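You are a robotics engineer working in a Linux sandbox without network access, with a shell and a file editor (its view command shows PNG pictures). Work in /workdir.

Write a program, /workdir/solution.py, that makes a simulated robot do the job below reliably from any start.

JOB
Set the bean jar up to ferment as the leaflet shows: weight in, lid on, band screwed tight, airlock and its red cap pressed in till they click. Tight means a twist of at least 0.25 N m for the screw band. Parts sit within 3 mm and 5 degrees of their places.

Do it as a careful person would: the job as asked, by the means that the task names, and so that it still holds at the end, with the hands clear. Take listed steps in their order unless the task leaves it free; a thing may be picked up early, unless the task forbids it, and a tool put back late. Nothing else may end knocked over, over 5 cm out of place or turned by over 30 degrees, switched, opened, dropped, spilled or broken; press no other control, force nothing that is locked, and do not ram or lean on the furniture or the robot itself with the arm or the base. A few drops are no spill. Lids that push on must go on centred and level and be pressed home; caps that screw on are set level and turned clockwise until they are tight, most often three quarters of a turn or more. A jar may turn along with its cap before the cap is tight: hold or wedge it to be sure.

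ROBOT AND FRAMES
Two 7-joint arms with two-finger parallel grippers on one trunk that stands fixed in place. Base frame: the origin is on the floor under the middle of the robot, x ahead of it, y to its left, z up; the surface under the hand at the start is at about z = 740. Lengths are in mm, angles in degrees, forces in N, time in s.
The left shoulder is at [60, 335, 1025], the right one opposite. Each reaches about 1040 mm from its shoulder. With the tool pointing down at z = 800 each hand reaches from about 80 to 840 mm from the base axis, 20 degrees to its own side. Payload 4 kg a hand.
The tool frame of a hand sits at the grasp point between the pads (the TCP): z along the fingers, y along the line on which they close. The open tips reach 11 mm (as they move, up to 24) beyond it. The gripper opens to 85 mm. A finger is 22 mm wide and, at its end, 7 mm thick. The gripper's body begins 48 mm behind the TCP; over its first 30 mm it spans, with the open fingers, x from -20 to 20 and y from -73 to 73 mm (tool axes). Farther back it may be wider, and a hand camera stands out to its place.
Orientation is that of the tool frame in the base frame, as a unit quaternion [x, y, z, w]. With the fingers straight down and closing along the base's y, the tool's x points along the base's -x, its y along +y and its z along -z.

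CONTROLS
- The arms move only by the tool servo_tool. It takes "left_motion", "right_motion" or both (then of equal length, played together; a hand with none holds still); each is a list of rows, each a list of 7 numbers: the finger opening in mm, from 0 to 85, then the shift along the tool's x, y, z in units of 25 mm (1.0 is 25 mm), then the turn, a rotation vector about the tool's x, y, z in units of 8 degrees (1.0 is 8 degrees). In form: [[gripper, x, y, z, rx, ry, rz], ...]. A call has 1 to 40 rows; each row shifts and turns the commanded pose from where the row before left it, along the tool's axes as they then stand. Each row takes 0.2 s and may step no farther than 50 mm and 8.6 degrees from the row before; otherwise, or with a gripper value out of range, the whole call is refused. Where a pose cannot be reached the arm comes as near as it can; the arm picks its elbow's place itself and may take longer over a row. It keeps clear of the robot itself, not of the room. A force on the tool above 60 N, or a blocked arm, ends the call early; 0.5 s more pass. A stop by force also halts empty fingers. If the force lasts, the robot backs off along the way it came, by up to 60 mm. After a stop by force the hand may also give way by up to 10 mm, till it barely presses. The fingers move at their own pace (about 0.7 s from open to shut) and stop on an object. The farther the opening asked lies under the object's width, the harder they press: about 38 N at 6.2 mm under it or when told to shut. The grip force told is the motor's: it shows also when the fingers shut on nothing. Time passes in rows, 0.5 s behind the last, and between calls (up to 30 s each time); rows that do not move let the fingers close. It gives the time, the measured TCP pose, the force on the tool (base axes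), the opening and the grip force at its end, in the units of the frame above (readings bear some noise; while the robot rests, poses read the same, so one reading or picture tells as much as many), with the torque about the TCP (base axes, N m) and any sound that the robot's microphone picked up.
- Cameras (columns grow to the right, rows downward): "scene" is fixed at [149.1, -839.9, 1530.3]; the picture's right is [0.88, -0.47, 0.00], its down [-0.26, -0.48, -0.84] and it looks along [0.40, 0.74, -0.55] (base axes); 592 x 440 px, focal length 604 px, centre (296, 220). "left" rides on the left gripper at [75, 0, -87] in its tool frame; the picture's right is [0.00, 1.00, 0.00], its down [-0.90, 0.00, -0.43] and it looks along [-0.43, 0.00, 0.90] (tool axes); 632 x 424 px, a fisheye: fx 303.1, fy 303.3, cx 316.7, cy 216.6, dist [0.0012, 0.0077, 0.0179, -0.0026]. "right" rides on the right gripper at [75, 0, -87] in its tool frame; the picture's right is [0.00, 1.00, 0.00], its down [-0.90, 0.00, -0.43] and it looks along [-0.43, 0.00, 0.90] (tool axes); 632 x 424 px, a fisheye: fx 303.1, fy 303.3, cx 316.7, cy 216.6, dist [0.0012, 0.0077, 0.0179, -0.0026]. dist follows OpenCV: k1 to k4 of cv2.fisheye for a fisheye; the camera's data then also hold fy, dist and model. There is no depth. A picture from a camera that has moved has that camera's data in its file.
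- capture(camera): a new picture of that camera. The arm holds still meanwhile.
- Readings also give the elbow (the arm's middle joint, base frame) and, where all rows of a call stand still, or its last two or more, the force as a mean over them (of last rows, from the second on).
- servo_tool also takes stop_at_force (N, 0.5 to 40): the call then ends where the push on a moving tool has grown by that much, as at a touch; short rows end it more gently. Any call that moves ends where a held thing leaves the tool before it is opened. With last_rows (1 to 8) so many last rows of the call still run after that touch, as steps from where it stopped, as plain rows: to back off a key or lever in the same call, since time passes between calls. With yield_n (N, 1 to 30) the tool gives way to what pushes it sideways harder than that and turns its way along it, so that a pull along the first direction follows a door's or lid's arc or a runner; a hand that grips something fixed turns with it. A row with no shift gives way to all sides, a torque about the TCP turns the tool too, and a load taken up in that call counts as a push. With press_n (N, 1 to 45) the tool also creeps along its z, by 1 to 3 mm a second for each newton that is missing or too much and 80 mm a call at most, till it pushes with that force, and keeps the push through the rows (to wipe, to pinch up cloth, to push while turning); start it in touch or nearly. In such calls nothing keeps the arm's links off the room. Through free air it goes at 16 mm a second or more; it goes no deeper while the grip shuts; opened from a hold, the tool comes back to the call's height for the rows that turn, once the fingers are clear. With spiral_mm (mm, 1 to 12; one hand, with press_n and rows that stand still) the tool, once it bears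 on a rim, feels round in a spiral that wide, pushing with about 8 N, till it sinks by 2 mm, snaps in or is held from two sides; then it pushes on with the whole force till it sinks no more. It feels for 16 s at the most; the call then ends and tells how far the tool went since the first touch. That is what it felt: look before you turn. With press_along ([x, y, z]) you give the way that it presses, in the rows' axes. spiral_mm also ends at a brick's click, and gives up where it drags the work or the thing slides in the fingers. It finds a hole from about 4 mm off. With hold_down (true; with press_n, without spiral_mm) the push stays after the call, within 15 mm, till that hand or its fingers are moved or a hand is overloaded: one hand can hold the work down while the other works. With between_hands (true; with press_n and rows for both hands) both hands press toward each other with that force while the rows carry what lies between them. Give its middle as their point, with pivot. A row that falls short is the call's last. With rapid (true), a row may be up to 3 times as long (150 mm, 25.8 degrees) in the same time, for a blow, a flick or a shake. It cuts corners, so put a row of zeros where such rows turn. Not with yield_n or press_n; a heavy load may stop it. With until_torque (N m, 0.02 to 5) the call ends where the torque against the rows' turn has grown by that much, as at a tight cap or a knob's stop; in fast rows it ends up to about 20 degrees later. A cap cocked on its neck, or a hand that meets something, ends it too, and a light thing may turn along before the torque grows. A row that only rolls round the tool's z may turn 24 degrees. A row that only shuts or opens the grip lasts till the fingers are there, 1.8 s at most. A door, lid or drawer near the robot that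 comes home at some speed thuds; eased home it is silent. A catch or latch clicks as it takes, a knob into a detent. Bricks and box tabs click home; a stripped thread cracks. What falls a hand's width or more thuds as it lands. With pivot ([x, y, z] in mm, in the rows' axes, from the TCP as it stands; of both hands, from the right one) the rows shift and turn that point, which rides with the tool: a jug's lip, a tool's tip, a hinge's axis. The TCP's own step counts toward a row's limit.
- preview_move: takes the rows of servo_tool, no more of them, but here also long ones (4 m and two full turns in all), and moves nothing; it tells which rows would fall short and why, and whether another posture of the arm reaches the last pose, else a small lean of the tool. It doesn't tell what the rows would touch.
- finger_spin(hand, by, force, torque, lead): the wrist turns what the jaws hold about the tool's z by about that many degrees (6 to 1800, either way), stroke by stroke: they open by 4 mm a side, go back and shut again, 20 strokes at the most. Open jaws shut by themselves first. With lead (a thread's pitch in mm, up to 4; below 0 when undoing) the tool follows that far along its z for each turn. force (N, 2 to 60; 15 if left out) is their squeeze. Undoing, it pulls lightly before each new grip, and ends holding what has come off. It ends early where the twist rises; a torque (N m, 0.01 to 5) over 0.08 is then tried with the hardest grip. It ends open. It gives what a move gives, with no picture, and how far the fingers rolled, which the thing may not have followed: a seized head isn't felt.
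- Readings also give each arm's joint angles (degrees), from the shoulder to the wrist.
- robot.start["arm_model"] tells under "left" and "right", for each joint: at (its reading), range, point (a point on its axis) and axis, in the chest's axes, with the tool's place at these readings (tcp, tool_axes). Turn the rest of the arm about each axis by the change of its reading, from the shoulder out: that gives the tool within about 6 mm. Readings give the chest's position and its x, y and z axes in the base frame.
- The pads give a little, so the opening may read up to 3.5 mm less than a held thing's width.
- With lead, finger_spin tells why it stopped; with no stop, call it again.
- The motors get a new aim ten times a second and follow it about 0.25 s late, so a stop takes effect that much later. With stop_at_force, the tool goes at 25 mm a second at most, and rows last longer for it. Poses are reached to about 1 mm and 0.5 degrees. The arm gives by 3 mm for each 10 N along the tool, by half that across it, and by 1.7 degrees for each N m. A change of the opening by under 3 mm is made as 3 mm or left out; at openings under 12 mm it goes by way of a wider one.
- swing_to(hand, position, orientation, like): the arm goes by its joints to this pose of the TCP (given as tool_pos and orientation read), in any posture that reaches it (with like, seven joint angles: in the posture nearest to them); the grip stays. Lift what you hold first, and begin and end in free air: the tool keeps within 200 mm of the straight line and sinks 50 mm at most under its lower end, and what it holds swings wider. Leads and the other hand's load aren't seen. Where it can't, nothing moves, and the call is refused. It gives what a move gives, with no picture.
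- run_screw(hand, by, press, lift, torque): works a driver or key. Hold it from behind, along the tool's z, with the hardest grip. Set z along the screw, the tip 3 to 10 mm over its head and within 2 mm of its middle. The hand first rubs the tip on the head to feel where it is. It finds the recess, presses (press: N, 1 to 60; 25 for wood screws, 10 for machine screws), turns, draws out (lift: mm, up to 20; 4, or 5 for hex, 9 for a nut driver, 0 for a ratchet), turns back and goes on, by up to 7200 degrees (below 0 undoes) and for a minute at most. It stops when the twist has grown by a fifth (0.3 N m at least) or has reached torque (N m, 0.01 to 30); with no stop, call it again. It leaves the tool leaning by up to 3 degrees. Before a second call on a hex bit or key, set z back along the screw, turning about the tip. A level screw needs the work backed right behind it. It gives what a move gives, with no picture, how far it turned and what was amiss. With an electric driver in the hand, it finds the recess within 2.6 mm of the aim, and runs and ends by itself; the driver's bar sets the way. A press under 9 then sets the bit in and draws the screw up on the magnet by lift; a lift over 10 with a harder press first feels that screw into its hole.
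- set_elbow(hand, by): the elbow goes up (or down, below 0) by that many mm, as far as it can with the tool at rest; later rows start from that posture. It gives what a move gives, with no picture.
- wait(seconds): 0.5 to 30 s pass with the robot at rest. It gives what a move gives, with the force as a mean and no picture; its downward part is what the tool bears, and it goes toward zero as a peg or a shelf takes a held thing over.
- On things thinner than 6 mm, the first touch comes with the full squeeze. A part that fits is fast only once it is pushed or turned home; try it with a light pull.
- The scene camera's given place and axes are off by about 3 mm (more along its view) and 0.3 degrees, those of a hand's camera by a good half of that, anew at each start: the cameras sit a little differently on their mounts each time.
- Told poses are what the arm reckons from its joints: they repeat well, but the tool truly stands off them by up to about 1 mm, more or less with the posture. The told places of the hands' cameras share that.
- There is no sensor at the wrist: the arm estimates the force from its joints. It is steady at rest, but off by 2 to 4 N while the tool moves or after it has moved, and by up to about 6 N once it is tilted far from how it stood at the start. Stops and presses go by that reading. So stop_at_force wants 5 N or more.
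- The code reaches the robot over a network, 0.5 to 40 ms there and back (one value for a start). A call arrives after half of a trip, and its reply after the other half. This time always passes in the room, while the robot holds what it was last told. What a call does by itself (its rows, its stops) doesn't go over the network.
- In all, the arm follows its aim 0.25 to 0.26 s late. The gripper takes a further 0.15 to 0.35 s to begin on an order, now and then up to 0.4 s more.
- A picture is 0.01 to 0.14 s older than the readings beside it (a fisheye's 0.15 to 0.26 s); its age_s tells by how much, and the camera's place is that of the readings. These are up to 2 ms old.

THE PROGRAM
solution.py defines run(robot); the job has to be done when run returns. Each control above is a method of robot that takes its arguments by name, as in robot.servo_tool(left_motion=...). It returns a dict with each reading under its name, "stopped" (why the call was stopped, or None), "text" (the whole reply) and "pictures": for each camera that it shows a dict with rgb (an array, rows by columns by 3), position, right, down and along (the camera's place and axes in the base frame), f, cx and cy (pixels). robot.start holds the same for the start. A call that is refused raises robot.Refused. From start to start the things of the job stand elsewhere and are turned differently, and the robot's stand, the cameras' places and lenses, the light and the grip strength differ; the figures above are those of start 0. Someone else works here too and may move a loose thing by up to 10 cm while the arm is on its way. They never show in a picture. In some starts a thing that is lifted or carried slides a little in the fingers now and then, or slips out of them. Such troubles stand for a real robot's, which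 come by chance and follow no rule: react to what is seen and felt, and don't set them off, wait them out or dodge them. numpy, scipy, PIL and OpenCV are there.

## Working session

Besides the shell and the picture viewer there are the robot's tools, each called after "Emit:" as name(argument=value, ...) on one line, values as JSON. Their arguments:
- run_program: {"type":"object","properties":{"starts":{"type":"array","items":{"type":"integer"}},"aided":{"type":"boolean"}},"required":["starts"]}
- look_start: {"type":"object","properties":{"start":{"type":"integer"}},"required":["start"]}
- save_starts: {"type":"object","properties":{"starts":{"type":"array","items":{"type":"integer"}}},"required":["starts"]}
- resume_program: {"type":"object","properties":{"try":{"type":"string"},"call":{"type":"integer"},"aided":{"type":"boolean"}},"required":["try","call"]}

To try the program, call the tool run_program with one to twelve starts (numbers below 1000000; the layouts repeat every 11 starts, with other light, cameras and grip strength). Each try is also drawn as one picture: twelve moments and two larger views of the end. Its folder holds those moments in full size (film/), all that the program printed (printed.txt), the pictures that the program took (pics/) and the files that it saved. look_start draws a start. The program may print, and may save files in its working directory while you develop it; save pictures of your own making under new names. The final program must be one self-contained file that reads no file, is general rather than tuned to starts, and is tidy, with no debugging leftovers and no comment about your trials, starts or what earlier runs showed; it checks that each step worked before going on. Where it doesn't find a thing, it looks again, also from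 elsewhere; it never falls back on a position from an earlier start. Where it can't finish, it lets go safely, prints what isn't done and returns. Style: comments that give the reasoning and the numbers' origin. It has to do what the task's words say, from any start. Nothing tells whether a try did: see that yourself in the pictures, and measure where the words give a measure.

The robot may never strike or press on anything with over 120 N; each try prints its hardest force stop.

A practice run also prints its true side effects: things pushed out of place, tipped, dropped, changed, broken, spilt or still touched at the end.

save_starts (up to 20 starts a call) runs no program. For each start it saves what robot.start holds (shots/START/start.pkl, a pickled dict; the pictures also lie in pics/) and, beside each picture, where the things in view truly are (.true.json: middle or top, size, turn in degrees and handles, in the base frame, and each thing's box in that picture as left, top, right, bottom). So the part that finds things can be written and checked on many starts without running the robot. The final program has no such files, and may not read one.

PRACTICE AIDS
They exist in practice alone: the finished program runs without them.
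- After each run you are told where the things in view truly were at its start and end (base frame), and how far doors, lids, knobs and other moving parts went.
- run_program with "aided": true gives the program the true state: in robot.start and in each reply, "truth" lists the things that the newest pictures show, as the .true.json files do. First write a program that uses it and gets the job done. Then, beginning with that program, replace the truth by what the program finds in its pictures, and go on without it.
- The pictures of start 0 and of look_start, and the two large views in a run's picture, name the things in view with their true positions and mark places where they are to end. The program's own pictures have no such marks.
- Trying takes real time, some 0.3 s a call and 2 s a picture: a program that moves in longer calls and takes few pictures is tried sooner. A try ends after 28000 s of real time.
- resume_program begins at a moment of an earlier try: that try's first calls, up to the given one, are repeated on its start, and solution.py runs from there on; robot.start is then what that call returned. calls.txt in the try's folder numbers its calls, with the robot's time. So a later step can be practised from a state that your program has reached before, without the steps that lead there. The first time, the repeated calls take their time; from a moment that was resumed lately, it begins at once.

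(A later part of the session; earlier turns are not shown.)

```bash
cd /workdir && sed -n 1,340p src/d_job.py
```

```text
# ---------------------------------------------------------------- the job

# How a part is held: its width between the pads, the height on it that the finger
# tips come down to, where its axis should point in the tool frame, and by how many
# degrees it may miss that. The weight allows least: the fingers follow it into the jar.
Grip = namedtuple("Grip", "width tips axis leeway")
GRIPS = {WEIGHT: Grip(14.5, 13, -UP, 4), LID: Grip(20, 11, -UP, 13), BAND: Grip(62, 4.5, -UP, 13),
         AIRLOCK: Grip(32, 42, vec(1, 0, 0), 13), CAP: Grip(38, 3.5, -UP, 13)}

# The height of a part's foot: on what it would land if it missed, once it has entered,
# and when it is home. The jar's rim is at 875 and its beans reach to 842.
Seat = namedtuple("Seat", "missed entered home")
SEATS = {WEIGHT: Seat(875, 842, 842), LID: Seat(875, 869, 869), BAND: Seat(875, 869, 862.5),
         AIRLOCK: Seat(892, 883, 874), CAP: Seat(967, 958, 956)}

# The right hand takes the jar from this azimuth, which lies mid-range for its wrist;
# the left hand comes from above with its camera turned away from the right one's.
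SIDE = 70
LEVEL = tool_frame(SIDE, 90, SIDE)
OVER_JAR = tool_frame(SIDE - 90)
WORK_SPOT = vec(480, -40, TABLE)        # both hands reach over it with their fingers down
# The right hand's way from fingers down to fingers level, by the joints: it leads through
# a straight wrist, which by the arm's model keeps the tool within 40 mm of these poses.
WRIST_FLIP = [(vec(520, -350, 950), tool_frame(0, 20, 0)), (vec(600, -350, 980), tool_frame(15, 50, 15)),
              (vec(470, -300, 950), LEVEL)]
FOUND = 0.75             # a match in a plan above this is the thing itself
MATCH = 0.45             # so is a fit with this share of its outline
TOUCH = 7                # N; the force reading wanders by 4 N in a move
ATTEMPTS = 8             # for each step


def standing(shape, place, foot):
    return Pose(vec(*place[:2], foot + shape.height / 2), UP)


def foot_of(shape, pose):
    return pose.centre - pose.axis * shape.height / 2


class Job:
    def __init__(self, robot):
        readings = dict(robot.start)
        self.left, self.right = self.arms = [Arm(robot, readings, side) for side in ("left", "right")]
        self.left.other, self.right.other = self.right, self.left
        self.first_views = {arm: View(robot.start["pictures"][arm.side], [arm.measured(), arm.other.measured()], None, None)
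                            for arm in self.arms}
        self.places = {}                    # where each loose thing was last seen
        self.mounted = []                   # the parts that are on the jar, or are taken to be
        self.boards = self.leaflet = np.zeros((0, 3))
        self.jar = self.jar_home = None     # the middle of the jar, now and where it was picked up
        self.jar_in_doubt = False

    # ------------------------------------------------------------ getting about

    def obstacles(self, arm, but=None):
        things = [(shape, pose) for shape, pose in self.places.items() if shape is not but]
        if self.jar is not None and not arm.holds(JAR):
            things += [(JAR, Pose(self.jar, UP))]
            things += [(shape, standing(shape, self.jar, SEATS[shape].entered)) for shape in self.mounted]
        return np.vstack([self.leaflet, arm.other.cloud(), *(shape.cloud(pose) for shape, pose in things)])

    def travel(self, arm, position, rotation):
        """Takes the hand to a pose by the lowest way that keeps 20 mm from everything."""
        if is_level(arm.rotation) != is_level(rotation):
            first, *others = WRIST_FLIP[::1 if is_level(rotation) else -1]
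            self.travel(arm, *first)
            try:
                for pose in others:
                    arm.swing(*pose)
            except Trouble:
                # Rows cannot go on from a straight wrist, so it swings back to fingers down.
                for pose in WRIST_FLIP[1::-1]:
                    arm.swing(*pose)
                raise
        boxes, points = arm.boxes(), self.obstacles(arm)

        def room(poses):
            return min(min(clearance(boxes, *pose, points), lowest(boxes, *pose) - BOARD) for pose in poses)

        if room([(position, rotation)]) < 3:
            raise Unreachable(f"there is no room for the {arm.side} hand where it is needed")
        wanted = min(20, room([(arm.position, arm.rotation), (position, rotation)]) - 2)
        routes = []
        for height in (0, 860, 920, 980, 1040, 1100):
            corners = [vec(*end[:2], height) for end in (arm.position, position) if end[2] < height - 5]
            poses = [(arm.within_reach(*pose), pose[1]) for pose in arm.course(corners + [position], rotation)]
            routes.append((min(room(poses), wanted), poses))
            if routes[-1][0] == wanted:
                break
        gap, poses = max(routes, key=lambda route: route[0])
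        if gap < min(wanted, 5):
            raise Unreachable(f"the {arm.side} hand finds no free way")
        arm.follow(poses)
        arm.mind_elbow()

    def park(self, arm):
        self.travel(arm, vec(440, 280 * arm.outward, 1020), tool_frame(0))

    def free_spot(self, near, others):
        """A place on the bare table, near the given one, with room for a hand around it."""
        spots = near + np.mgrid[-60:41:10, -70:71:10, 0:1].reshape(3, -1).T
        room = np.zeros(len(spots))
        for points, wanted in (([pose.centre for pose in self.places.values()] + others, 170), (self.boards, 60)):
            if len(points):
                room = np.minimum(room, np.linalg.norm((spots[:, None] - points)[..., :2], axis=2).min(1) - wanted)
        return spots[np.argmax(room - 0.3 * np.linalg.norm(spots - near, axis=1))]

    # ------------------------------------------------------------ finding things

    def overlook(self, arm, x, y):
        """A view straight down from over (x, y); the camera looks 25 degrees off the fingers."""
        position = vec(x, y, 1020)
        bearing = arm.bearing(position)
        rotation = tool_frame(bearing, 25, bearing)
        self.travel(arm, arm.within_reach(position, rotation), rotation)
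        return arm.look()

    def survey(self):
        """Calibrates the hand cameras and notes where everything lies."""
        views = []
        for arm, first in self.first_views.items():
            arm.cast = first.cast
            second = self.overlook(arm, 640, 170 * arm.outward)
            mounts = [mount for mount in map(measure_mount, (first, second)) if mount is not None]
            arm.mount = np.mean(mounts, 0) if mounts else None
            views.append(View(second.picture, second.hands, arm.mount, arm.cast))
        plan = Plan(views)
        self.boards, self.leaflet = plan.boards(), plan.leaflet()
        for shape in GRIPS:
            found = plan.find(shape)
            if found.support > FOUND:
                self.places[shape] = found
        jar = self.match(plan, JAR)
        self.jar = jar.centre if jar.support > 0.3 else None

    def match(self, plan, shape):
        """The thing's rough place in a plan. What shows of the jar from above is the widest part on it."""
        for part in (BAND, LID, WEIGHT):
            if shape is JAR and part in self.mounted:
                found = plan.find(part, SEATS[part].home - BOARD)
                return Fit(*standing(JAR, found.centre, TABLE), found.support)
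        return plan.find(shape)

    def search(self, arm, shape):
        """Looks for a thing from one place after another."""
        best = Fit(None, None, 0.0)
        for x, y in ((600, 170), (460, 170), (460, 400), (660, 400), (720, 150), (600, 0), (460, 0)):
            try:
                view = self.overlook(arm, x, y * arm.outward)
            except Unreachable:
                continue
            found = self.match(Plan([view], jar=None if shape is JAR else self.jar), shape)
            best = max(best, found, key=support_of)
            if best.support > 0.9:
                break
        if best.support < 0.5:
            raise Unreachable(f"the {shape.name} is nowhere to be seen")
        return best

    def close_views(self, arm, place, variant):
        """Two views of a place from 190 mm off and 110 mm apart, which gives its depth
        to about 1 mm. Each variant looks from another side."""
        boxes, points, bearing = arm.boxes(), self.obstacles(arm), arm.bearing(place)
        for distance in (80, 130, 190):
            for roll in np.roll([0, 40, -40, 80, -80], -variant):
                for lean in (0, 12, 24, 36):
                    rotation = tool_frame(bearing + roll, lean, bearing)
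                    ends = [place + rotation @ [0, aside, -distance] for aside in (-55, 55)]
                    if all(arm.chain.at_ease(end, rotation) and lowest(boxes, end, rotation) > BOARD + 30
                           and clearance(boxes, end, rotation, points) > 20 for end in ends):
                        views = []
                        for end in sorted(ends, key=lambda end: norm(end - arm.position)):
                            self.travel(arm, end, rotation)
                            views.append(arm.look())
                        return views
        raise Unreachable(f"the {arm.side} hand cannot get a close look")

    def locate(self, arm, shape):
        """The exact pose of a loose part."""
        for variant in range(4):
            if shape not in self.places:
                self.places[shape] = self.search(arm, shape)
            guess = self.places[shape]
            views = self.close_views(arm, guess.centre, variant)
            if guess.centre[2] < BOARD + 60:
                # Anything may have been moved by 100 mm since it was last seen.
                plan = Plan(views, around(guess.centre, 130), self.jar)
                for other, last in list(self.places.items()):
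                    found = plan.find(other)
                    if found.support > FOUND and norm((found.centre - last.centre) * FLAT) < 130:
                        self.places[other] = found
                    elif other is shape:
                        del self.places[shape]
                peg = plan.find(PEG)
                if peg.support > 0.6 and arm is self.right:
                    self.places[PEG] = peg
                if shape not in self.places or norm((self.places[shape].centre - guess.centre) * FLAT) > 35:
                    continue
                guess = self.places[shape]
            found = fit(shape, guess, views, shift=(5, 5, 3), tilt=(10, 10, 10))
            if found.support > MATCH:
                self.places[shape] = self.settled(shape, found)
                return self.places[shape]
        self.places.pop(shape, None)
        raise Unreachable(f"the {shape.name} is not made out")

    @staticmethod
    def settled(shape, pose):
        """A part that is nearly flat on the table or a board is exactly so."""
        axis = unit(pose.axis * FLAT) if shape is AIRLOCK else UP
        rise = shape.radius if shape is AIRLOCK else shape.height / 2
        for ground in (TABLE, BOARD):
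            if angle(pose.axis, axis) < 4 and abs(pose.centre[2] - rise - ground) < 3:
                return Pose(vec(*pose.centre[:2], ground + rise), axis)
        return Pose(pose.centre, pose.axis)

    # ------------------------------------------------------------ picking up

    def plan_grasp(self, arm, shape, pose):
        """The best way to take the part: position, rotation and opening of the hand."""
        grip, points = GRIPS[shape], self.obstacles(arm, but=shape)
        bearing, frame = arm.bearing(pose.centre), frame_of(pose.axis)
        wanted = 90 if shape is AIRLOCK else 0
        options = []
        # The pads close across the axis; roll turns them round it, pitch tips the hand over it.
        for roll in range(0, 360, 10):
            y = frame @ heading(roll)
            for pitch in range(-180, 180, 6):
                z = turn(y, pitch) @ -pose.axis
                rotation = np.column_stack([np.cross(y, z), y, z])
                lean, askew = angle(z, -UP), angle(pose.axis @ rotation, grip.axis)
                if lean < 50 and abs(abs(pitch) - wanted) < 61:
                    # A part that is held askew has to be set down and taken again.
                    cost = (askew + 40 * (askew > grip.leeway) + 0.3 * lean + 20 * abs(y[2])
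                            + 0.04 * angle(rotation[:, 0] * FLAT, heading(bearing)))
                    options.append((cost, pitch, rotation))
        best = (np.inf,)
        shut = hand_boxes(grip.width)
        for cost, pitch, rotation in sorted(options, key=lambda option: option[0]):
            if cost >= best[0]:
                break
            cos, sin = np.abs(heading(pitch)[:2])
            # The point on the axis that the pads' last 12 mm (airlock: 20 mm) are centred on.
            depth = 10 if shape is AIRLOCK else 6
            anchor = foot_of(shape, pose) + pose.axis * (grip.tips + depth * cos + 11 * sin)
            for higher in (0, 2):
                position = anchor - rotation[:, 2] * (tip_reach(grip.width) - depth + higher)
                if not arm.chain.at_ease(position, rotation):
                    break
                if min(lowest(shut, position, rotation) - TABLE, clearance(shut, position, rotation, self.boards)) < 2:
                    continue
                for play in (18, 9):
                    boxes = hand_boxes(grip.width + play)
                    gap = min(clearance(boxes, position - back * rotation[:, 2], rotation, points) for back in (0, 25, 55))
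                    total = cost + 5 * higher + (18 - play) + 3 * max(12 - gap, 0)
                    if gap > 1 and total < best[0]:
                        best = total, position, rotation, grip.width + play
                break
        if len(best) == 1:
            raise Unreachable(f"the {arm.side} hand cannot get at the {shape.name}")
        return best[1:]

    def grasp(self, arm, shape):
        pose = self.locate(arm, shape)
        position, rotation, opening = self.plan_grasp(arm, shape, pose)
        arm.fingers(opening)
        self.travel(arm, position - 55 * rotation[:, 2], rotation)
        # Two last looks, since the part may be moved while the hand is on its way.
        for goal in (arm.position, position):
            if arm.move(goal, step=5, touch=TOUCH + 3):
                raise Trouble(f"the fingers met something on their way to the {shape.name}")
            seen = fit(shape, pose, [arm.look()], shift=(1, 1, 0.7), tilt=(1, 1, 1))
            if seen.support < MATCH or norm(seen.centre - pose.centre) > 4:
                raise Trouble(f"the {shape.name} is no longer where it was")
        arm.fingers(0)
        if not arm.spans(GRIPS[shape].width):
            raise Trouble(f"the fingers have no hold on the {shape.name}")
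        arm.hold(shape, seen)
        del self.places[shape]
        arm.move(arm.within_reach(arm.position + 55 * UP, rotation), step=15)

    def lies_straight(self, arm, view):
        """Measures how the part sits in the fingers, where it can slide and swivel only
        along the pads, and tells whether it can be put on the jar like that."""
        shape = arm.load[0]
        grip = GRIPS[shape]
        for slack in (2, 6):
            found = fit(shape, arm.holding(), [view], shift=(slack, 0.3, slack), tilt=(2 * slack, 0.5, 2 * slack),
                        axes=arm.rotation)
            if found.support > MATCH:
                arm.hold(shape, found)
                return arm.spans(grip.width) and angle(arm.load[1].axis, grip.axis) < grip.leeway + 3
        return False

    def pick_up(self, arm, shape):
        """Ends with the part held the way that it is put on the jar."""
        for _ in range(3):
            if arm.load is None:
                self.grasp(arm, shape)
            if self.lies_straight(arm, arm.look()):
                return
            self.put_down(arm)
        raise Trouble(f"the {shape.name} does not come to lie straight in the fingers")

    def put_down(self, arm):
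        """Lays the held part on the bare table, where the hand can take it squarely."""
        shape, held = arm.load
        boxes, points = arm.boxes(), self.obstacles(arm)
        spot = self.free_spot(vec(480, 260 * arm.outward, TABLE), [self.jar])
        for roll in sorted(range(-180, 180, 30), key=abs):
            rotation = tool_frame(arm.bearing(spot) + roll)
            axis = rotation @ held.axis
            rotation = turn_onto(axis, axis * FLAT if shape is AIRLOCK else UP) @ rotation
            position = spot - shape.cloud(Pose(rotation @ held.centre, rotation @ held.axis))[:, 2].min() * UP
            position = position - rotation @ held.centre * FLAT
            if all(arm.chain.at_ease(at, rotation) and clearance(boxes, at, rotation, points) > 20
                   for at in (position, position + 50 * UP)):
                break
        else:
            raise Trouble(f"there is no room to lay the {shape.name} down")
        self.travel(arm, position + 50 * UP, rotation)
        arm.move(position - 4 * UP, step=3, touch=TOUCH)
        self.places[shape] = arm.holding()
        arm.fingers(GRIPS[shape].width + 18)
        arm.shift(-50 * rotation[:, 2])

    # ------------------------------------------------------------ the jar

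    def jar_marks(self):
        """What tells the jar's place, best first, as (shape, its middle's height over the jar's).
        The glass is faint, so what is already on the jar serves as its mark."""
        marks = [(JAR, TABLE)] if LID not in self.mounted else []
        if LID in self.mounted and AIRLOCK not in self.mounted:
            marks += [(GROMMET, SEATS[AIRLOCK].missed - GROMMET.height)]
        if BAND in self.mounted:
            marks += [(BAND, SEATS[BAND].home)]
        return [(shape, foot - TABLE + (shape.height - JAR.height) / 2) for shape, foot in marks]
```

```bash
cd /workdir && sed -n 340,670p src/d_job.py; cat dev/hook.py; cat lg.sh; cat dev/ed.py
```

```text
    def sight_jar(self, views, place):
        """Measures where the jar stands, near that place, and tells whether it is there."""
        for shape, rise in self.jar_marks():
            guess = Pose(standing(JAR, place, TABLE).centre + rise * UP, UP)
            found = fit(shape, guess, views, shift=(2.5, 2.5, 0.5), tilt=(0.2, 0.2, 0.2))
            if found.support > 0.35:
                self.jar, self.jar_in_doubt = standing(JAR, found.centre, TABLE).centre, False
                return True
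        # A jar that is held cannot have gone anywhere.
        self.jar_in_doubt = not self.right.holds(JAR)
        return not self.jar_in_doubt

    def top_views(self, arm, variant):
        top = SEATS[CAP if AIRLOCK in self.mounted else LID].missed
        return self.close_views(arm, vec(*self.jar[:2], top), variant)

    def find_jar(self, arm, variant=0):
        """Finds the jar from above and gives two close views of its top."""
        lost = self.jar is None
        for variant in range(variant, variant + 4):
            if lost:
                self.jar = self.search(arm, JAR).centre
            before, views = self.jar, self.top_views(arm, variant)
            rough = self.match(Plan(views, around(before, 130)), JAR).centre
            lost = not (self.sight_jar(views, rough) or self.sight_jar(views, before))
            if not lost and norm(self.jar - before) < 30:
                return views
        raise Trouble("the jar is not made out")

    def take_jar(self, pitch):
        """The right hand takes the jar by its side. At a pitch of 72 degrees it passes over
        the parts on the boards; at 90 it leaves the most room over the jar's mouth."""
        arm, rotation = self.right, tool_frame(SIDE, pitch, SIDE)

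        def grip(back):
            return vec(*self.jar[:2], 832) - (back + (5 if pitch < 90 else 9)) * heading(SIDE)

        arm.fingers(85)
        self.travel(arm, grip(90), rotation)
        # A finger tips the jar with less force than the arm can feel, so between two looks
        # it goes 20 mm at most once it is near; the jar rocks back from that.
        for back in (55, 37, 18, 0):
            if not self.sight_jar([arm.look()], self.jar):
                raise Trouble("the jar is no longer where it was")
            if arm.move(grip(back), step=5, touch=TOUCH + 3):
                raise Trouble("the fingers met something on their way to the jar")
        arm.fingers(0)
        if not arm.spans(2 * JAR.radius):
            raise Trouble("the fingers have no hold on the jar")
        arm.hold(JAR, Pose(self.jar, UP))
        self.jar = arm.holding().centre

    def set_jar_down(self):
        """Lowers the jar onto the table, first righting it if it has swivelled in the fingers."""
        arm = self.right
        (shape, rise), held = self.jar_marks()[0], arm.holding()
        found = fit(shape, Pose(held.centre + rise * held.axis, held.axis), [arm.look()],
                    shift=(4, 0.3, 4), tilt=(6, 0.5, 6), axes=arm.rotation)
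        if found.support > MATCH and angle(found.axis, UP) > 3:
            arm.hold(JAR, Pose(found.centre - rise * found.axis, found.axis))
            arm.move(arm.position, turn_onto(found.axis, UP) @ arm.rotation)
        arm.shift((TABLE - 3 - foot_of(JAR, arm.holding())[2]) * UP, step=2, touch=TOUCH)
        self.jar = standing(JAR, arm.holding().centre, TABLE).centre

    def release_jar(self):
        arm = self.right
        if foot_of(JAR, arm.holding())[2] > TABLE + 3:
            self.set_jar_down()
        arm.fingers(85)
        arm.shift(-75 * heading(SIDE))

    def move_jar(self, place):
        """Carries the jar to the place, 14 mm over whatever lies on its way."""
        arm = self.right
        self.take_jar(72)
        if self.jar_home is None:
            self.jar_home = self.jar
        points = np.vstack([self.boards, *(shape.cloud(pose) for shape, pose in self.places.items())])
        way = np.linspace(self.jar, place, 30)[:, None, :2]
        passed = np.linalg.norm(way - points[:, :2], axis=2).min(0) < JAR.radius + 8
        arm.shift((points[passed, 2].max(initial=TABLE) + 14 - TABLE) * UP, step=5)
        arm.shift((place - self.jar) * FLAT, step=15)
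        self.release_jar()

    def hold_jar(self):
        """Ends with the right hand round the jar, at a spot where the left hand works over it."""
        self.park(self.left)
        self.find_jar(self.right)
        spot = self.free_spot(WORK_SPOT, [])
        if norm((spot - self.jar) * FLAT) > 25:
            self.move_jar(spot)
        self.take_jar(90)

    def leave_jar(self):
        self.park(self.left)
        if self.right.holds(JAR):
            self.release_jar()
        self.park(self.right)

    def return_jar(self):
        if self.jar_home is not None:
            self.find_jar(self.right)
            if norm(self.jar - self.jar_home) > 25:
                self.move_jar(self.jar_home)
                self.find_jar(self.right)

    # ------------------------------------------------------------ putting on

    def aim(self, shape, view):
        """Where the part has to come down. The airlock may lean by a degree, which moves its
        rim by more than the cap's play of 1.4 mm, so the cap is aimed at the rim itself."""
        if not self.sight_jar([view], self.jar):
            raise Trouble("the jar is no longer where it was")
        if shape is CAP:
            guess = standing(AIRLOCK, self.jar, SEATS[AIRLOCK].home)
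            found = fit(AIRLOCK, guess, [view], shift=(1, 1, 0.5), tilt=(1, 1, 1))
            if found.support > 0.8:
                return found.centre + found.axis * AIRLOCK.height / 2
        return self.jar

    def put_on(self, arm):
        """Lowers the held part into its place. The height at which it stops tells whether
        it went in; if not, all is measured again and it is tried a little aside."""
        shape = arm.load[0]
        seat = SEATS[shape]
        nominal = {AIRLOCK: LEVEL, CAP: tool_frame(0)}.get(shape, OVER_JAR)
        over = SEATS[AIRLOCK if shape is BAND else shape].missed + 8
        # Drawn back by about its offset, the camera is over the jar and the part is out of its
        # way. Right on the axis, the airlock's rim hides the lid, which is as white as the rim.
        # A level hand needs only 5 mm to see the grommet past its own palm.
        back = 5 * nominal[:, 2] if shape is AIRLOCK else (75 if shape is CAP else 60) * nominal[:, 0]
        toward, across = heading(SIDE), heading(SIDE + 90)
        for nudge in (0 * UP, 0 * UP, -1.8 * toward, 1.8 * toward, 1.8 * across, -1.8 * across):
            self.travel(arm, standing(shape, self.jar - back, over + 15).centre - nominal @ arm.load[1].centre, nominal)
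            view = arm.look()
            if not self.lies_straight(arm, view):
                self.put_down(arm)
                raise Trouble(f"the {shape.name} has shifted in the fingers")
            aim, held = self.aim(shape, view) + nudge, arm.load[1]
            rotation = turn_onto(nominal @ held.axis, UP) @ nominal
            start = standing(shape, aim, over).centre - rotation @ held.centre
            arm.follow(arm.course([start + 6 * UP, start], rotation, step=12))
            # The arm stops up to 1 mm from where it is told; that much is made up.
            arm.shift((aim - foot_of(shape, arm.holding())) * FLAT)
            arm.shift((seat.entered - 4 - foot_of(shape, arm.holding())[2]) * UP, step=2, touch=TOUCH)
            if foot_of(shape, arm.holding())[2] < seat.entered + min(0.45 * (seat.missed - seat.entered), 5):
                return
            arm.move(start + 10 * UP, step=5)
        raise Trouble(f"the {shape.name} does not go into its place")

    def press(self, arm, force, depth):
        """Pushes down until it clicks, the force is reached or the tool has sunk by depth.
        The arm is a spring of 2 to 3 N a mm, so 2 mm steps raise the push gently."""
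        start, height = arm.position, arm.measured()[0][2]
        rest = arm.reading("contact_force")[2]
        while (not arm.clicked and arm.reading("contact_force")[2] - rest < force
               and height - arm.measured()[0][2] < depth and start[2] - arm.position[2] < depth + 35):
            try:
                arm.shift(-2 * UP, pressing=True)
            except Trouble:
                # The jolt of the click itself may stop the arm.
                if not arm.clicked:
                    raise
        sunk = height - arm.measured()[0][2]
        arm.move(start - (sunk - 1.5) * UP, step=4, pressing=True)

    def let_go(self, arm):
        """Leaves the part on the jar. A push fit is first pressed as hard as the grip bears."""
        shape = arm.load[0]
        if shape in (AIRLOCK, CAP):
            self.press(arm, *((22, 12) if shape is AIRLOCK else (15, 4)))
        self.mounted.append(shape)
        # Inside the jar's mouth the fingers have only 5 mm to open by.
        arm.fingers(GRIPS[shape].width + (5 if shape is WEIGHT else 16))
        self.back_off(arm)

    def check_seat(self, arm, shape, fastened):
        """Checks by sight that the part stands on the jar's axis, home if it is fastened. One
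        that is neither seated nor fastened counts as loose again, where it was seen, if it was."""
        seat = SEATS[shape]
        play = 0 if fastened else (seat.entered - seat.home) / 2
        # The limits are 3 mm and 5 degrees, plus what a fit errs by. A push fit may lean until it is pressed.
        lean = 12 if arm is self.right and not fastened else 7
        for variant in range(2):
            views = self.top_views(arm, variant) if arm is self.left else self.find_jar(arm, variant)
            wanted = standing(shape, self.jar, seat.home + play)
            found = fit(shape, wanted, views, shift=(2, 2, 2 + play), tilt=(3, 3, 3))
            off = foot_of(shape, found) - foot_of(shape, wanted)
            if found.support > 0.3 and norm(off * FLAT) < 4 and abs(off[2]) < 3.5 + play and angle(found.axis, UP) < lean:
                return
        if not fastened:
            self.mounted.remove(shape)
            if shape is not AIRLOCK:
                guess = Plan(views, around(self.jar, 40)).find(shape, seat.missed - BOARD)
                found = max(found, fit(shape, guess, views, shift=(5, 5, 8), tilt=(15, 15, 15)), key=support_of)
            if found.support > MATCH:
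                self.places[shape] = found
        raise Trouble(f"the {shape.name} does not sit on the jar as it should")

    def stack(self, shape):
        """Puts the part on the jar, from wherever it is by now."""
        arm = self.right if shape in (AIRLOCK, CAP) else self.left
        if shape not in self.mounted:
            try:
                self.pick_up(arm, shape)
            except Unreachable:
                # It may lie under the other hand.
                self.leave_jar()
                raise
            arm.clicked = False
            self.put_on(arm)
            self.let_go(arm)
        self.check_seat(arm, shape, fastened=arm.clicked)

    def tighten(self):
        """Screws the band down. 0.45 N m at the wrist leaves a margin over the 0.25 asked for."""
        arm = self.left
        if not self.right.holds(JAR):
            self.hold_jar()
        position = vec(*self.jar[:2], SEATS[BAND].entered + 5 + tip_reach(GRIPS[BAND].width))
        self.travel(arm, position + 40 * UP, OVER_JAR)
        arm.fingers(76)
        if arm.move(position, step=5, touch=TOUCH + 3):
            raise Trouble("the fingers met something on their way to the band")
        reply = arm.call("finger_spin", hand=arm.side, by=900, force=30, torque=0.45, lead=4)
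        arm.take_over()
        arm.fingers(85)
        self.back_off(arm)
        if "torque asked" not in str(reply["stopped"]):
            raise Trouble("the band has not come tight")
        self.check_seat(arm, BAND, fastened=True)

    def click_in(self, shape):
        """Puts a push fit on the jar. If it has not clicked by then, the finger tips press
        on its top, with up to 50 N, which is more than any such fit needs."""
        arm = self.right
        self.stack(shape)
        if not arm.clicked:
            # The tips stand on the airlock's rim, or near the middle of the cap.
            opening = 22 if shape is AIRLOCK else 14
            position = vec(*self.jar[:2], SEATS[shape].entered + shape.height + tip_reach(opening))
            self.travel(arm, position + 25 * UP, tool_frame(0))
            arm.fingers(opening)
            if not arm.move(position - 14 * UP, step=2, touch=TOUCH) and not arm.clicked:
                raise Trouble(f"the finger tips missed the {shape.name}")
            self.press(arm, 42, 14)
            self.back_off(arm)
            self.check_seat(arm, shape, fastened=True)

    # ------------------------------------------------------------ when something goes wrong

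    def back_off(self, arm):
        """Draws the hand out of wherever it is, and opens it fully if it is empty."""
        if not arm.load and arm.opening == 0:
            arm.fingers(arm.measured()[2] + 16)
        if is_level(arm.rotation):
            arm.shift(30 * UP if arm.load else -70 * arm.rotation[:, 2] * FLAT)
        else:
            arm.move(arm.within_reach(arm.position + 60 * UP, arm.rotation), step=10)
        if not arm.load:
            arm.fingers(85)

    def recover(self):
        """After a step has failed: gets the hands clear and takes stock."""
        for arm in self.arms:
            arm.take_over()
            if arm.lost:
                (shape, place), arm.lost = arm.lost, None
                if shape is JAR:
                    self.jar, self.jar_in_doubt = standing(JAR, place, TABLE).centre, True
                elif norm((place - self.jar) * FLAT) < 40:
                    self.mounted.append(shape)
                else:
                    self.places[shape] = standing(shape, place, BOARD)
            if arm.holds(JAR):
                if foot_of(JAR, arm.holding())[2] > TABLE + 3 or angle(arm.rotation[:, 2], LEVEL[:, 2]) > 3:
                    self.release_jar()
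            elif clearance(arm.boxes(), arm.position, arm.rotation, self.obstacles(arm)) < 20 or arm.position[2] < 800:
                self.back_off(arm)
            elif not arm.load:
                arm.fingers(85)
        if self.jar_in_doubt:
            self.free_hands()
            self.park(self.left)
            self.find_jar(self.right)

    def free_hands(self):
        for arm in self.arms:
            if arm.load and not arm.holds(JAR):
                self.put_down(arm)

    def manage(self, step, attempts=ATTEMPTS):
        """Tries a step until it works, and tells whether it did."""
        for attempt in range(attempts):
            try:
                if attempt:
                    self.recover()
                step()
                return True
            except Trouble as trouble:
                print(f"Trouble: {trouble}.")
        return False


def run(robot):
    job = Job(robot)
    steps = [("look over the table", job.survey),
             ("take hold of the jar", job.hold_jar),
             ("put the weight in", lambda: job.stack(WEIGHT)),
             ("put the lid on", lambda: job.stack(LID)),
             ("set the band on", lambda: job.stack(BAND)),
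             ("screw the band tight", job.tighten),
             ("let go of the jar", job.leave_jar),
             ("press the airlock in", lambda: job.click_in(AIRLOCK)),
             ("press the red cap on", lambda: job.click_in(CAP))]
    undone = []
    for name, step in steps:
        if undone or not job.manage(step):
            undone.append(name)
    # Done or not, nothing stays in the hands and the jar goes back to where it stood.
    ending = [("get the hands clear", job.recover), ("lay the held part down", job.free_hands),
              ("let go of the jar", job.leave_jar)] if undone else []
    ending += [("put the jar back", job.return_jar), ("draw the hands back", job.leave_jar)]
    undone += [name for name, step in ending if not job.manage(step, 4)]
    print("Not done: " + ", ".join(undone) + "." if undone else "Done: the jar is set up to ferment.")


# ======== development hook (not part of the final program)
import pickle as _pk, traceback as _tb, sys as _sys, time as _time
np.set_printoptions(linewidth=250, formatter={'float_kind': lambda x: '%.1f' % x})
_NM = {WEIGHT: 'pickle weight', LID: 'vented lid', BAND: 'screw band', CAP: 'airlock cap', AIRLOCK: 'airlock', JAR: 'bean jar', GROMMET: 'vented lid'}
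_S = dict(n=0, truth={}, t=0, calls=0, fits=[])
_logf = []
_print0 = print
def print(*a):
    if not _logf: _logf.append(open('log.txt', 'w', buffering=1))
    t = ' '.join(map(str, a))
    if t.startswith('Trouble:'): return
    _logf[0].write(t + '\n')
    if any(w in t for w in ('TROUBLE', 'CRASH', 'END t', 'GAVE', 'DONE', 'Not done', 'Done')): _print0(t[-900:] if 'CRASH' in t else t[:150])
def _who(k=2, n=2):
    f = _sys._getframe(k); out = []
    while f and len(out) < n:
        nm = f.f_code.co_name
        if not nm.startswith(('_', '<')) and nm not in ('call', 'follow', 'move', 'shift'): out.append(nm)
        f = f.f_back
    return '<'.join(out)
_call0 = Arm.call
def _call(self, control, **a):
    try: r = _call0(self, control, **a)
    except Trouble:
        _S['calls'] += 1; r = self.readings; _S['t'] = r['time']
        print('%6.1f #%d FAILED CALL %s %s %s pos %s w %s | %s | %s' % (_S['t'], _S['calls'], self.side[0], control, _who(n=3), self.reading('tool_pos'), self.measured()[2], (r.get('stopped') or '')[:60], r.get('heard'))); raise
    _S['t'] = r.get('time', _S['t']); _S['calls'] += 1
    tr = r.get('truth')
    if tr and control == 'capture':
        for t in (tr.get('things', tr) if isinstance(tr, dict) else tr): _S['truth'][t['name']] = dict(t, when=_S['n'])
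    if (r.get('stopped') and not (a.get('stop_at_force') and 'as was asked' in r['stopped'] and _who(n=1) in ('put_on', 'set_jar_down', 'put_down', 'click_in'))) or r.get('heard') or control in ('finger_spin', 'set_elbow'):
        print('%6.1f #%d %s %s %s pos %s F %s w %s J %s | %s | %s %s' % (_S['t'], _S['calls'], self.side[0], control, _who(), self.reading('tool_pos'), self.reading('contact_force'), self.measured()[2], self.reading('joint angles').round().astype(int).tolist(), (r.get('stopped') or '').replace('the force on the tool changed by as much as was asked', 'TOUCH')[:60], r.get('heard') or '', r.get('fingers rolled') or ''))
    return r
Arm.call = _call
_look0 = Arm.look
def _look(self):
    v = _look0(self); v.n = _S['n']
    v.truth = {k: t for k, t in _S['truth'].items() if t['when'] == v.n}
    pic = dict(v.picture); pic['rgb'] = cv2.imencode('.png', pic['rgb'])[1]
    _pk.dump(dict(pic=pic, hands=v.hands, mount=self.mount, cast=self.cast, truth=v.truth, who=_who(), side=self.side, load=self.load and (self.load[0].name, tuple(self.load[1]))), open('v%03d.pkl' % v.n, 'wb'))
    _S['n'] += 1
    return v
Arm.look = _look
def _err(shape, f, views):
    t = None
    for v in views: t = getattr(v, 'truth', {}).get(_NM.get(shape), t)
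    if not t: return ''
    return 'err %s' % (f.centre - np.array(t['centre'], float)) + (' tt %s' % t['tilt'] if t.get('tilt') not in (0, 90) else '')
_fit0 = fit
def fit(shape, guess, views, shift, tilt, axes=np.eye(3)):
    f = _fit0(shape, guess, views, shift, tilt, axes)
    print('%6.1f   fit%d %-7s %s v%s s %.2f c %s d %s tilt %.1f %s' % (_S['t'], len(_S['fits']), shape.name[-7:], _who(), [getattr(v, 'n', -1) for v in views], f.support, f.centre, f.centre - guess.centre, angle(f.axis, UP), _err(shape, f, views)))
    _S['fits'].append(dict(shape=[k for k, s in globals().items() if s is shape][0], guess=(guess.centre, guess.axis), views=[getattr(v, 'n', -1) for v in views], eyes=[v.eye for v in views], shift=shift, tilt=tilt, axes=axes, fit=tuple(f), who=_who()))
    return f
_find0 = Plan.find
def _find(self, shape, *a, **k):
    f = _find0(self, shape, *a, **k)
    if f.support > 0.6 or _who(n=1) != 'locate': print('%6.1f   find %-7s %s s %.2f c %s %s' % (_S['t'], shape.name[-7:], _who(n=2), f.support, f.centre, _err(shape, f, self.views)))
    return f
Plan.find = _find
_plan0 = Job.plan_grasp
def _plan(self, arm, shape, pose, *a):
    t = _time.process_time(); r = _plan0(self, arm, shape, pose, *a)
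    print('%6.1f   grasp %s pos %s cam az %.0f lean %.0f askew %.0f open %.0f (%.1f s)' % (_S['t'], shape.name, r[0], azimuth_of(r[1][:, 0]), angle(r[1][:, 2], -UP), angle(pose.axis @ r[1], GRIPS[shape].axis), r[2], _time.process_time() - t))
    return r
Job.plan_grasp = _plan
_shift0 = Arm.shift
def _shift(self, by, *a, **k):
    if _who(n=1) == 'put_on':
        aim = _sys._getframe(1).f_locals['aim'] - _sys._getframe(1).f_locals['nudge']
        before = foot_of(self.load[0], self.holding()) - aim * FLAT
        r = _shift0(self, by, *a, **k)
        if k.get('touch'): print('%6.1f   DESCENT %s foot %s -> %s' % (_S['t'], self.load[0].name, before, foot_of(self.load[0], self.holding()) - aim * FLAT))
        return r
    r = _shift0(self, by, *a, **k)
    if _who(n=1) == 'press': print('       press', self.reading('tool_pos'), self.reading('contact_force'))
    return r
Arm.shift = _shift
def _init(self, *a):
    Exception.__init__(self, *a); print('%6.1f #%d TROUBLE %s: %s' % (_S['t'], _S['calls'], _who(), a[0]))
Trouble.__init__ = _init
_run0 = run
def run(robot):
    try: _run0(robot)
    except Trouble: pass
    except Exception: print('CRASH', _tb.format_exc()[-1200:])
    finally:
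        _pk.dump(_S['fits'], open('fits.pkl', 'wb')); print('END t %.0f calls %d pics %d' % (_S['t'], _S['calls'], _S['n']))
#!/bin/bash
# lg.sh run[.start] pattern before after width
r=${1%%.*}; s='*'; [[ $1 == *.* ]] && s=start${1##*.}
grep -h -E -B${3:-0} -A${4:-0} "$2" /workdir/runs/$(printf %03d $r)_$s/log.txt | cut -c1-${5:-175}
def sub(f, old, new):
    f='/workdir/src/'+{'a':'a_base.py','b':'b_see.py','c':'c_arm.py','d':'d_job.py'}[f]
    s=open(f).read(); assert s.count(old)==1, (f,old,s.count(old)); open(f,'w').write(s.replace(old,new))
def between(f, start, end, new):
    f='/workdir/src/'+{'a':'a_base.py','b':'b_see.py','c':'c_arm.py','d':'d_job.py'}[f]
    s=open(f).read(); assert s.count(start)==1,(start,s.count(start)); i=s.index(start); j=s.index(end,i+1); open(f,'w').write(s[:i]+new+s[j:])
```

```bash
cd /workdir && ./lg.sh 29.28 "set_jar_down" 10 6 200 | head -70; ls runs/029_start28 | head -20
```

```text
  12.5   find ew band survey<manage s 0.94 c [602.5 190.0 757.0] 
  12.5   find airlock survey<manage s 0.97 c [645.0 -347.5 763.6] 
  12.5   find red cap survey<manage s 1.05 c [607.5 -227.5 755.5] 
  12.5   find jar     match<survey s 1.01 c [660.0 -57.5 807.5] 
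  26.1   find jar     match<find_jar s 0.81 c [657.5 -60.0 807.5] err [-2.5 -1.0 0.5]
  26.1   fit0 jar     sight_jar<find_jar v[2, 3] s 0.80 c [659.3 -58.7 807.7] d [1.8 1.3 0.2] tilt 0.1 err [-0.7 0.3 0.7]
  42.2   fit1 jar     sight_jar<take_jar v[4] s 0.78 c [659.5 -59.0 807.6] d [0.1 -0.3 0.1] tilt 0.1 err [-0.5 -0.0 0.6]
  46.1   fit2 jar     sight_jar<take_jar v[5] s 0.73 c [659.4 -59.0 807.3] d [-0.1 -0.0 -0.2] tilt 0.1 err [-0.6 -0.0 0.3]
  48.7   fit3 jar     sight_jar<take_jar v[6] s 0.75 c [659.3 -58.9 807.5] d [-0.1 0.1 -0.0] tilt 0.1 err [-0.7 0.1 0.5]
  51.2   fit4 jar     sight_jar<take_jar v[7] s 0.72 c [659.7 -58.9 807.3] d [0.4 0.1 -0.2] tilt 0.1 err [-0.3 0.1 0.3]
  59.8   fit5 jar     set_jar_down<release_jar v[8] s 0.62 c [480.8 -42.2 818.3] d [-0.6 -1.9 -4.7] tilt 0.5 err [-1.2 -0.2 10.3]
  66.4   fit6 jar     sight_jar<take_jar v[9] s 0.73 c [481.0 -42.5 807.6] d [-0.4 -2.2 0.1] tilt 0.0 err [-1.0 0.5 0.6]
  69.5   fit7 jar     sight_jar<take_jar v[10] s 0.75 c [481.0 -42.4 807.5] d [-0.0 0.0 -0.0] tilt 0.1 err [-1.0 0.6 0.5]
  72.0   fit8 jar     sight_jar<take_jar v[11] s 0.81 c [481.4 -42.4 807.6] d [0.4 0.0 0.1] tilt 0.1 err [-0.6 0.6 0.6]
  74.5   fit9 jar     sight_jar<take_jar v[12] s 0.80 c [481.3 -42.4 808.0] d [-0.1 0.1 0.5] tilt 0.1 err [-0.7 0.6 1.0]
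  83.5   find weight  locate<grasp s 0.96 c [617.5 85.0 761.0] err [1.5 -4.0 0.0]
  83.5   find ew band locate<grasp s 1.03 c [605.0 187.5 757.0] err [1.0 -0.5 0.0]
--
       press [481.3 -43.1 994.7] [-1.6 -2.1 23.0]
 431.9   find ew band match<find_jar s 0.79 c [480.7 -44.3 871.5] err [-1.3 -0.3 0.5]
 431.9   fit52 ew band sight_jar<find_jar v[59, 60] s 0.65 c [480.8 -44.4 871.6] d [0.2 -0.0 0.1] tilt 0.0 err [-1.2 -0.4 0.6]
 431.9   fit53 red cap check_seat<click_in v[59, 60] s 1.00 c [481.1 -44.3 963.6] d [0.2 0.1 0.1] tilt 0.7 err [0.1 -0.3 -0.4]
 436.2   find ew band match<find_jar s 0.80 c [480.8 -44.4 871.5] err [-1.2 -0.4 0.5]
 436.2   fit54 ew band sight_jar<find_jar v[61, 62] s 0.63 c [480.7 -44.4 871.5] d [-0.1 -0.0 -0.0] tilt 0.0 err [-1.3 -0.4 0.5]
 449.9   fit55 ew band sight_jar<take_jar v[63] s 0.84 c [481.2 -43.3 871.3] d [0.5 1.1 -0.2] tilt 0.0 err [-0.8 0.7 0.3]
 453.2   fit56 ew band sight_jar<take_jar v[64] s 0.77 c [480.8 -43.6 871.4] d [-0.4 -0.3 -0.1] tilt 0.1 err [-1.2 0.4 0.4]
 455.7   fit57 ew band sight_jar<take_jar v[65] s 0.74 c [480.8 -43.7 871.3] d [-0.0 -0.1 -0.2] tilt 0.1 err [-1.2 0.3 0.3]
 458.1   fit58 ew band sight_jar<take_jar v[66] s 0.77 c [481.0 -43.8 871.6] d [0.1 -0.1 0.1] tilt 0.0 err [-1.0 0.2 0.6]
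 466.5   fit59 ew band set_jar_down<release_jar v[67] s 0.68 c [660.8 -59.3 885.6] d [-0.2 -0.9 0.5] tilt 1.1 err [-0.2 0.7 -0.4]
 486.2   find ew band match<find_jar s 0.74 c [660.6 -59.6 871.5] err [-0.4 0.4 0.5]
 486.2   fit60 ew band sight_jar<find_jar v[68, 69] s 0.63 c [660.2 -59.8 871.6] d [-0.5 -0.2 0.1] tilt 0.0 err [-0.8 0.2 0.6]
Done: the jar is set up to ferment.
END t 490 calls 342 pics 70
calls.txt
film
film.png
fits.pkl
log.txt
pics
printed.txt
solution.py
v000.pkl
v001.pkl
v002.pkl
v003.pkl
v004.pkl
v005.pkl
v006.pkl
v007.pkl
v008.pkl
v009.pkl
v010.pkl
v011.pkl
```

```bash
cd /workdir && cat runs/029_start28/calls.txt | sed -n 20,45p | cut -c1-220; cat dev/sf.py; cat dev/sv.py; cat dev/lab.py
```

```text
20 42.2 s capture
21 45.1 s servo_tool
22 46.1 s wait
23 46.1 s capture
24 47.6 s servo_tool
25 48.7 s wait
26 48.7 s capture
27 50.2 s servo_tool
28 51.2 s wait
29 51.2 s capture
30 52.7 s servo_tool
31 54.5 s servo_tool
32 55.6 s servo_tool
33 58.7 s servo_tool
34 59.8 s wait
35 59.8 s capture
36 61.1 s servo_tool
37 62.2 s servo_tool
38 63.5 s servo_tool
39 64.2 s servo_tool
40 65.4 s servo_tool
41 66.4 s wait
42 66.4 s capture
43 68.5 s servo_tool
44 69.5 s wait
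45 69.5 s capture
# show fits: sf.py [-z size] run:fit run:fit ...   (run:fitR refits with the present code)
from lab import *
args=sys.argv[1:]; size=None; cols=4
if args[0]=='-z': size=int(args[1]); args=args[2:]
if args[0]=='-c': cols=int(args[1]); args=args[2:]
ims=[]
for a in args:
    r,k=a.split(':'); re_=k.endswith('R'); f=rfits(r)[int(k.rstrip('R'))]; sh=globals()[f['shape']]; V=fviews(r,f)
    p=fit(sh,Pose(*f['guess']),V,f['shift'],f['tilt'],f['axes']) if re_ else Fit(*f['fit'])
    if re_: print(a,p)
    for v in V:
        s=size or int(max(sh.radius*1.5,sh.height*.7)*303/norm(p.centre-v.eye))+8
        ims.append(cv2.resize(draw(v,[(sh,p)],size=s,z=380/2/s,label='%s v%d s%.2f'%(a,v.n,p.support)),(380,380)))
import os
if os.path.exists('/workdir/view/a.png'): os.remove('/workdir/view/a.png')
mont(ims,'/workdir/view/a.png',cols,1)
# show views: sv.py run n n n ... (crop centre)
from lab import *
import os
r=sys.argv[1]; ims=[]
for n in sys.argv[2:]:
    v=rview(r,int(n)); im=np.ascontiguousarray(v.picture['rgb'][:,90:540,::-1]); cv2.putText(im,'v%s %s'%(n,v.who),(4,14),0,.45,(0,255,0),1); ims.append(im)
    print(n,{k[-6:]:(t['centre'],t['tilt']) for k,t in v.truth.items() if 'board' not in k})
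if os.path.exists('/workdir/view/a.png'): os.remove('/workdir/view/a.png')
mont(ims,'/workdir/view/a.png',4 if len(ims)!=6 else 3,1)
import sys; sys.path.insert(0,'/workdir/dev')
from util import *
for f in sorted(glob.glob('/workdir/src/[a-c]_*.py')): exec(compile(open(f).read(),f,'exec'))
np.set_printoptions(precision=2,suppress=True,linewidth=200)
def hands_of(r,cam): return [(A(r[h+'_tool_pos'],float),Rot.from_quat(r[h+'_orientation']).as_matrix(),r[h+'_gripper_width']) for h in (cam,'left' if cam=='right' else 'right')]
_st={}
def start(n):
    if n not in _st: _st[n]=pickle.load(open('/workdir/shots/%d/start.pkl'%n,'rb'))
    return _st[n]
def sview(n,cam,err=None): s=start(n); return View(s['pictures'][cam],hands_of(s,cam),err,None)
def oview(pat,n=9,err=None):
    f=sorted(glob.glob('/workdir/runs/'+pat+'*'))[0]; d=pickle.load(open(f,'rb')); cam=f.split('/')[-1].split('_')[1]
    v=View(d['pic'],hands_of(d['read'],cam),err,sview(n,cam).cast); v.truth={t['name']:t for t in d['truth'] or []}; return v
def draw(v,items,size=None,z=3,label=''):
    im=np.ascontiguousarray(v.picture['rgb'][...,::-1]); sh,po=items[0]
    c=v.project(po.centre); size=size or 75
    x0,y0=int(c[0]-size),int(c[1]-size)
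    im=cv2.warpAffine(im,np.float32([[z,0,-z*x0],[0,z,-z*y0]]),(int(2*size*z),int(2*size*z)),flags=cv2.INTER_CUBIC)
    for sh,po in items:
        F=frame_of(po.axis); p,ac,dk,ct=sh.edges((v.eye-po.centre)@F); P=po.centre+p@F.T; ok=v.sees(P)
        for q,k in zip((v.project(P[ok])-[x0,y0])*z,ct[ok]): cv2.circle(im,(int(round(q[0])),int(round(q[1]))),1,(0,255,255) if k else (255,0,255),-1)
    cv2.putText(im,label,(4,14),0,.45,(0,255,0),1)
    return im
def rdir(r):
    r=str(r); a,_,b=r.partition('.')
    return sorted(glob.glob('/workdir/runs/%03d_'%int(a)+('start'+b if b else '*')))[0]
def rview(r,n):
    d=pickle.load(open(rdir(r)+'/v%03d.pkl'%n,'rb')); d['pic']['rgb']=cv2.imdecode(d['pic']['rgb'],1)
    v=View(d['pic'],d['hands'],d['mount'],d['cast']); v.truth=d['truth']; v.who=d['who']; v.load=d['load']; v.side=d['side']; v.n=n; return v
def rfits(r): return pickle.load(open(rdir(r)+'/fits.pkl','rb'))
def fviews(r,f):
    V=[rview(r,n) for n in f['views']]
    for v,e in zip(V,f['eyes']): v.eye=e
    return V
```

```bash
cd /workdir/dev && python3 sf.py 29.28:5 && echo ok
```

```text
ok
```

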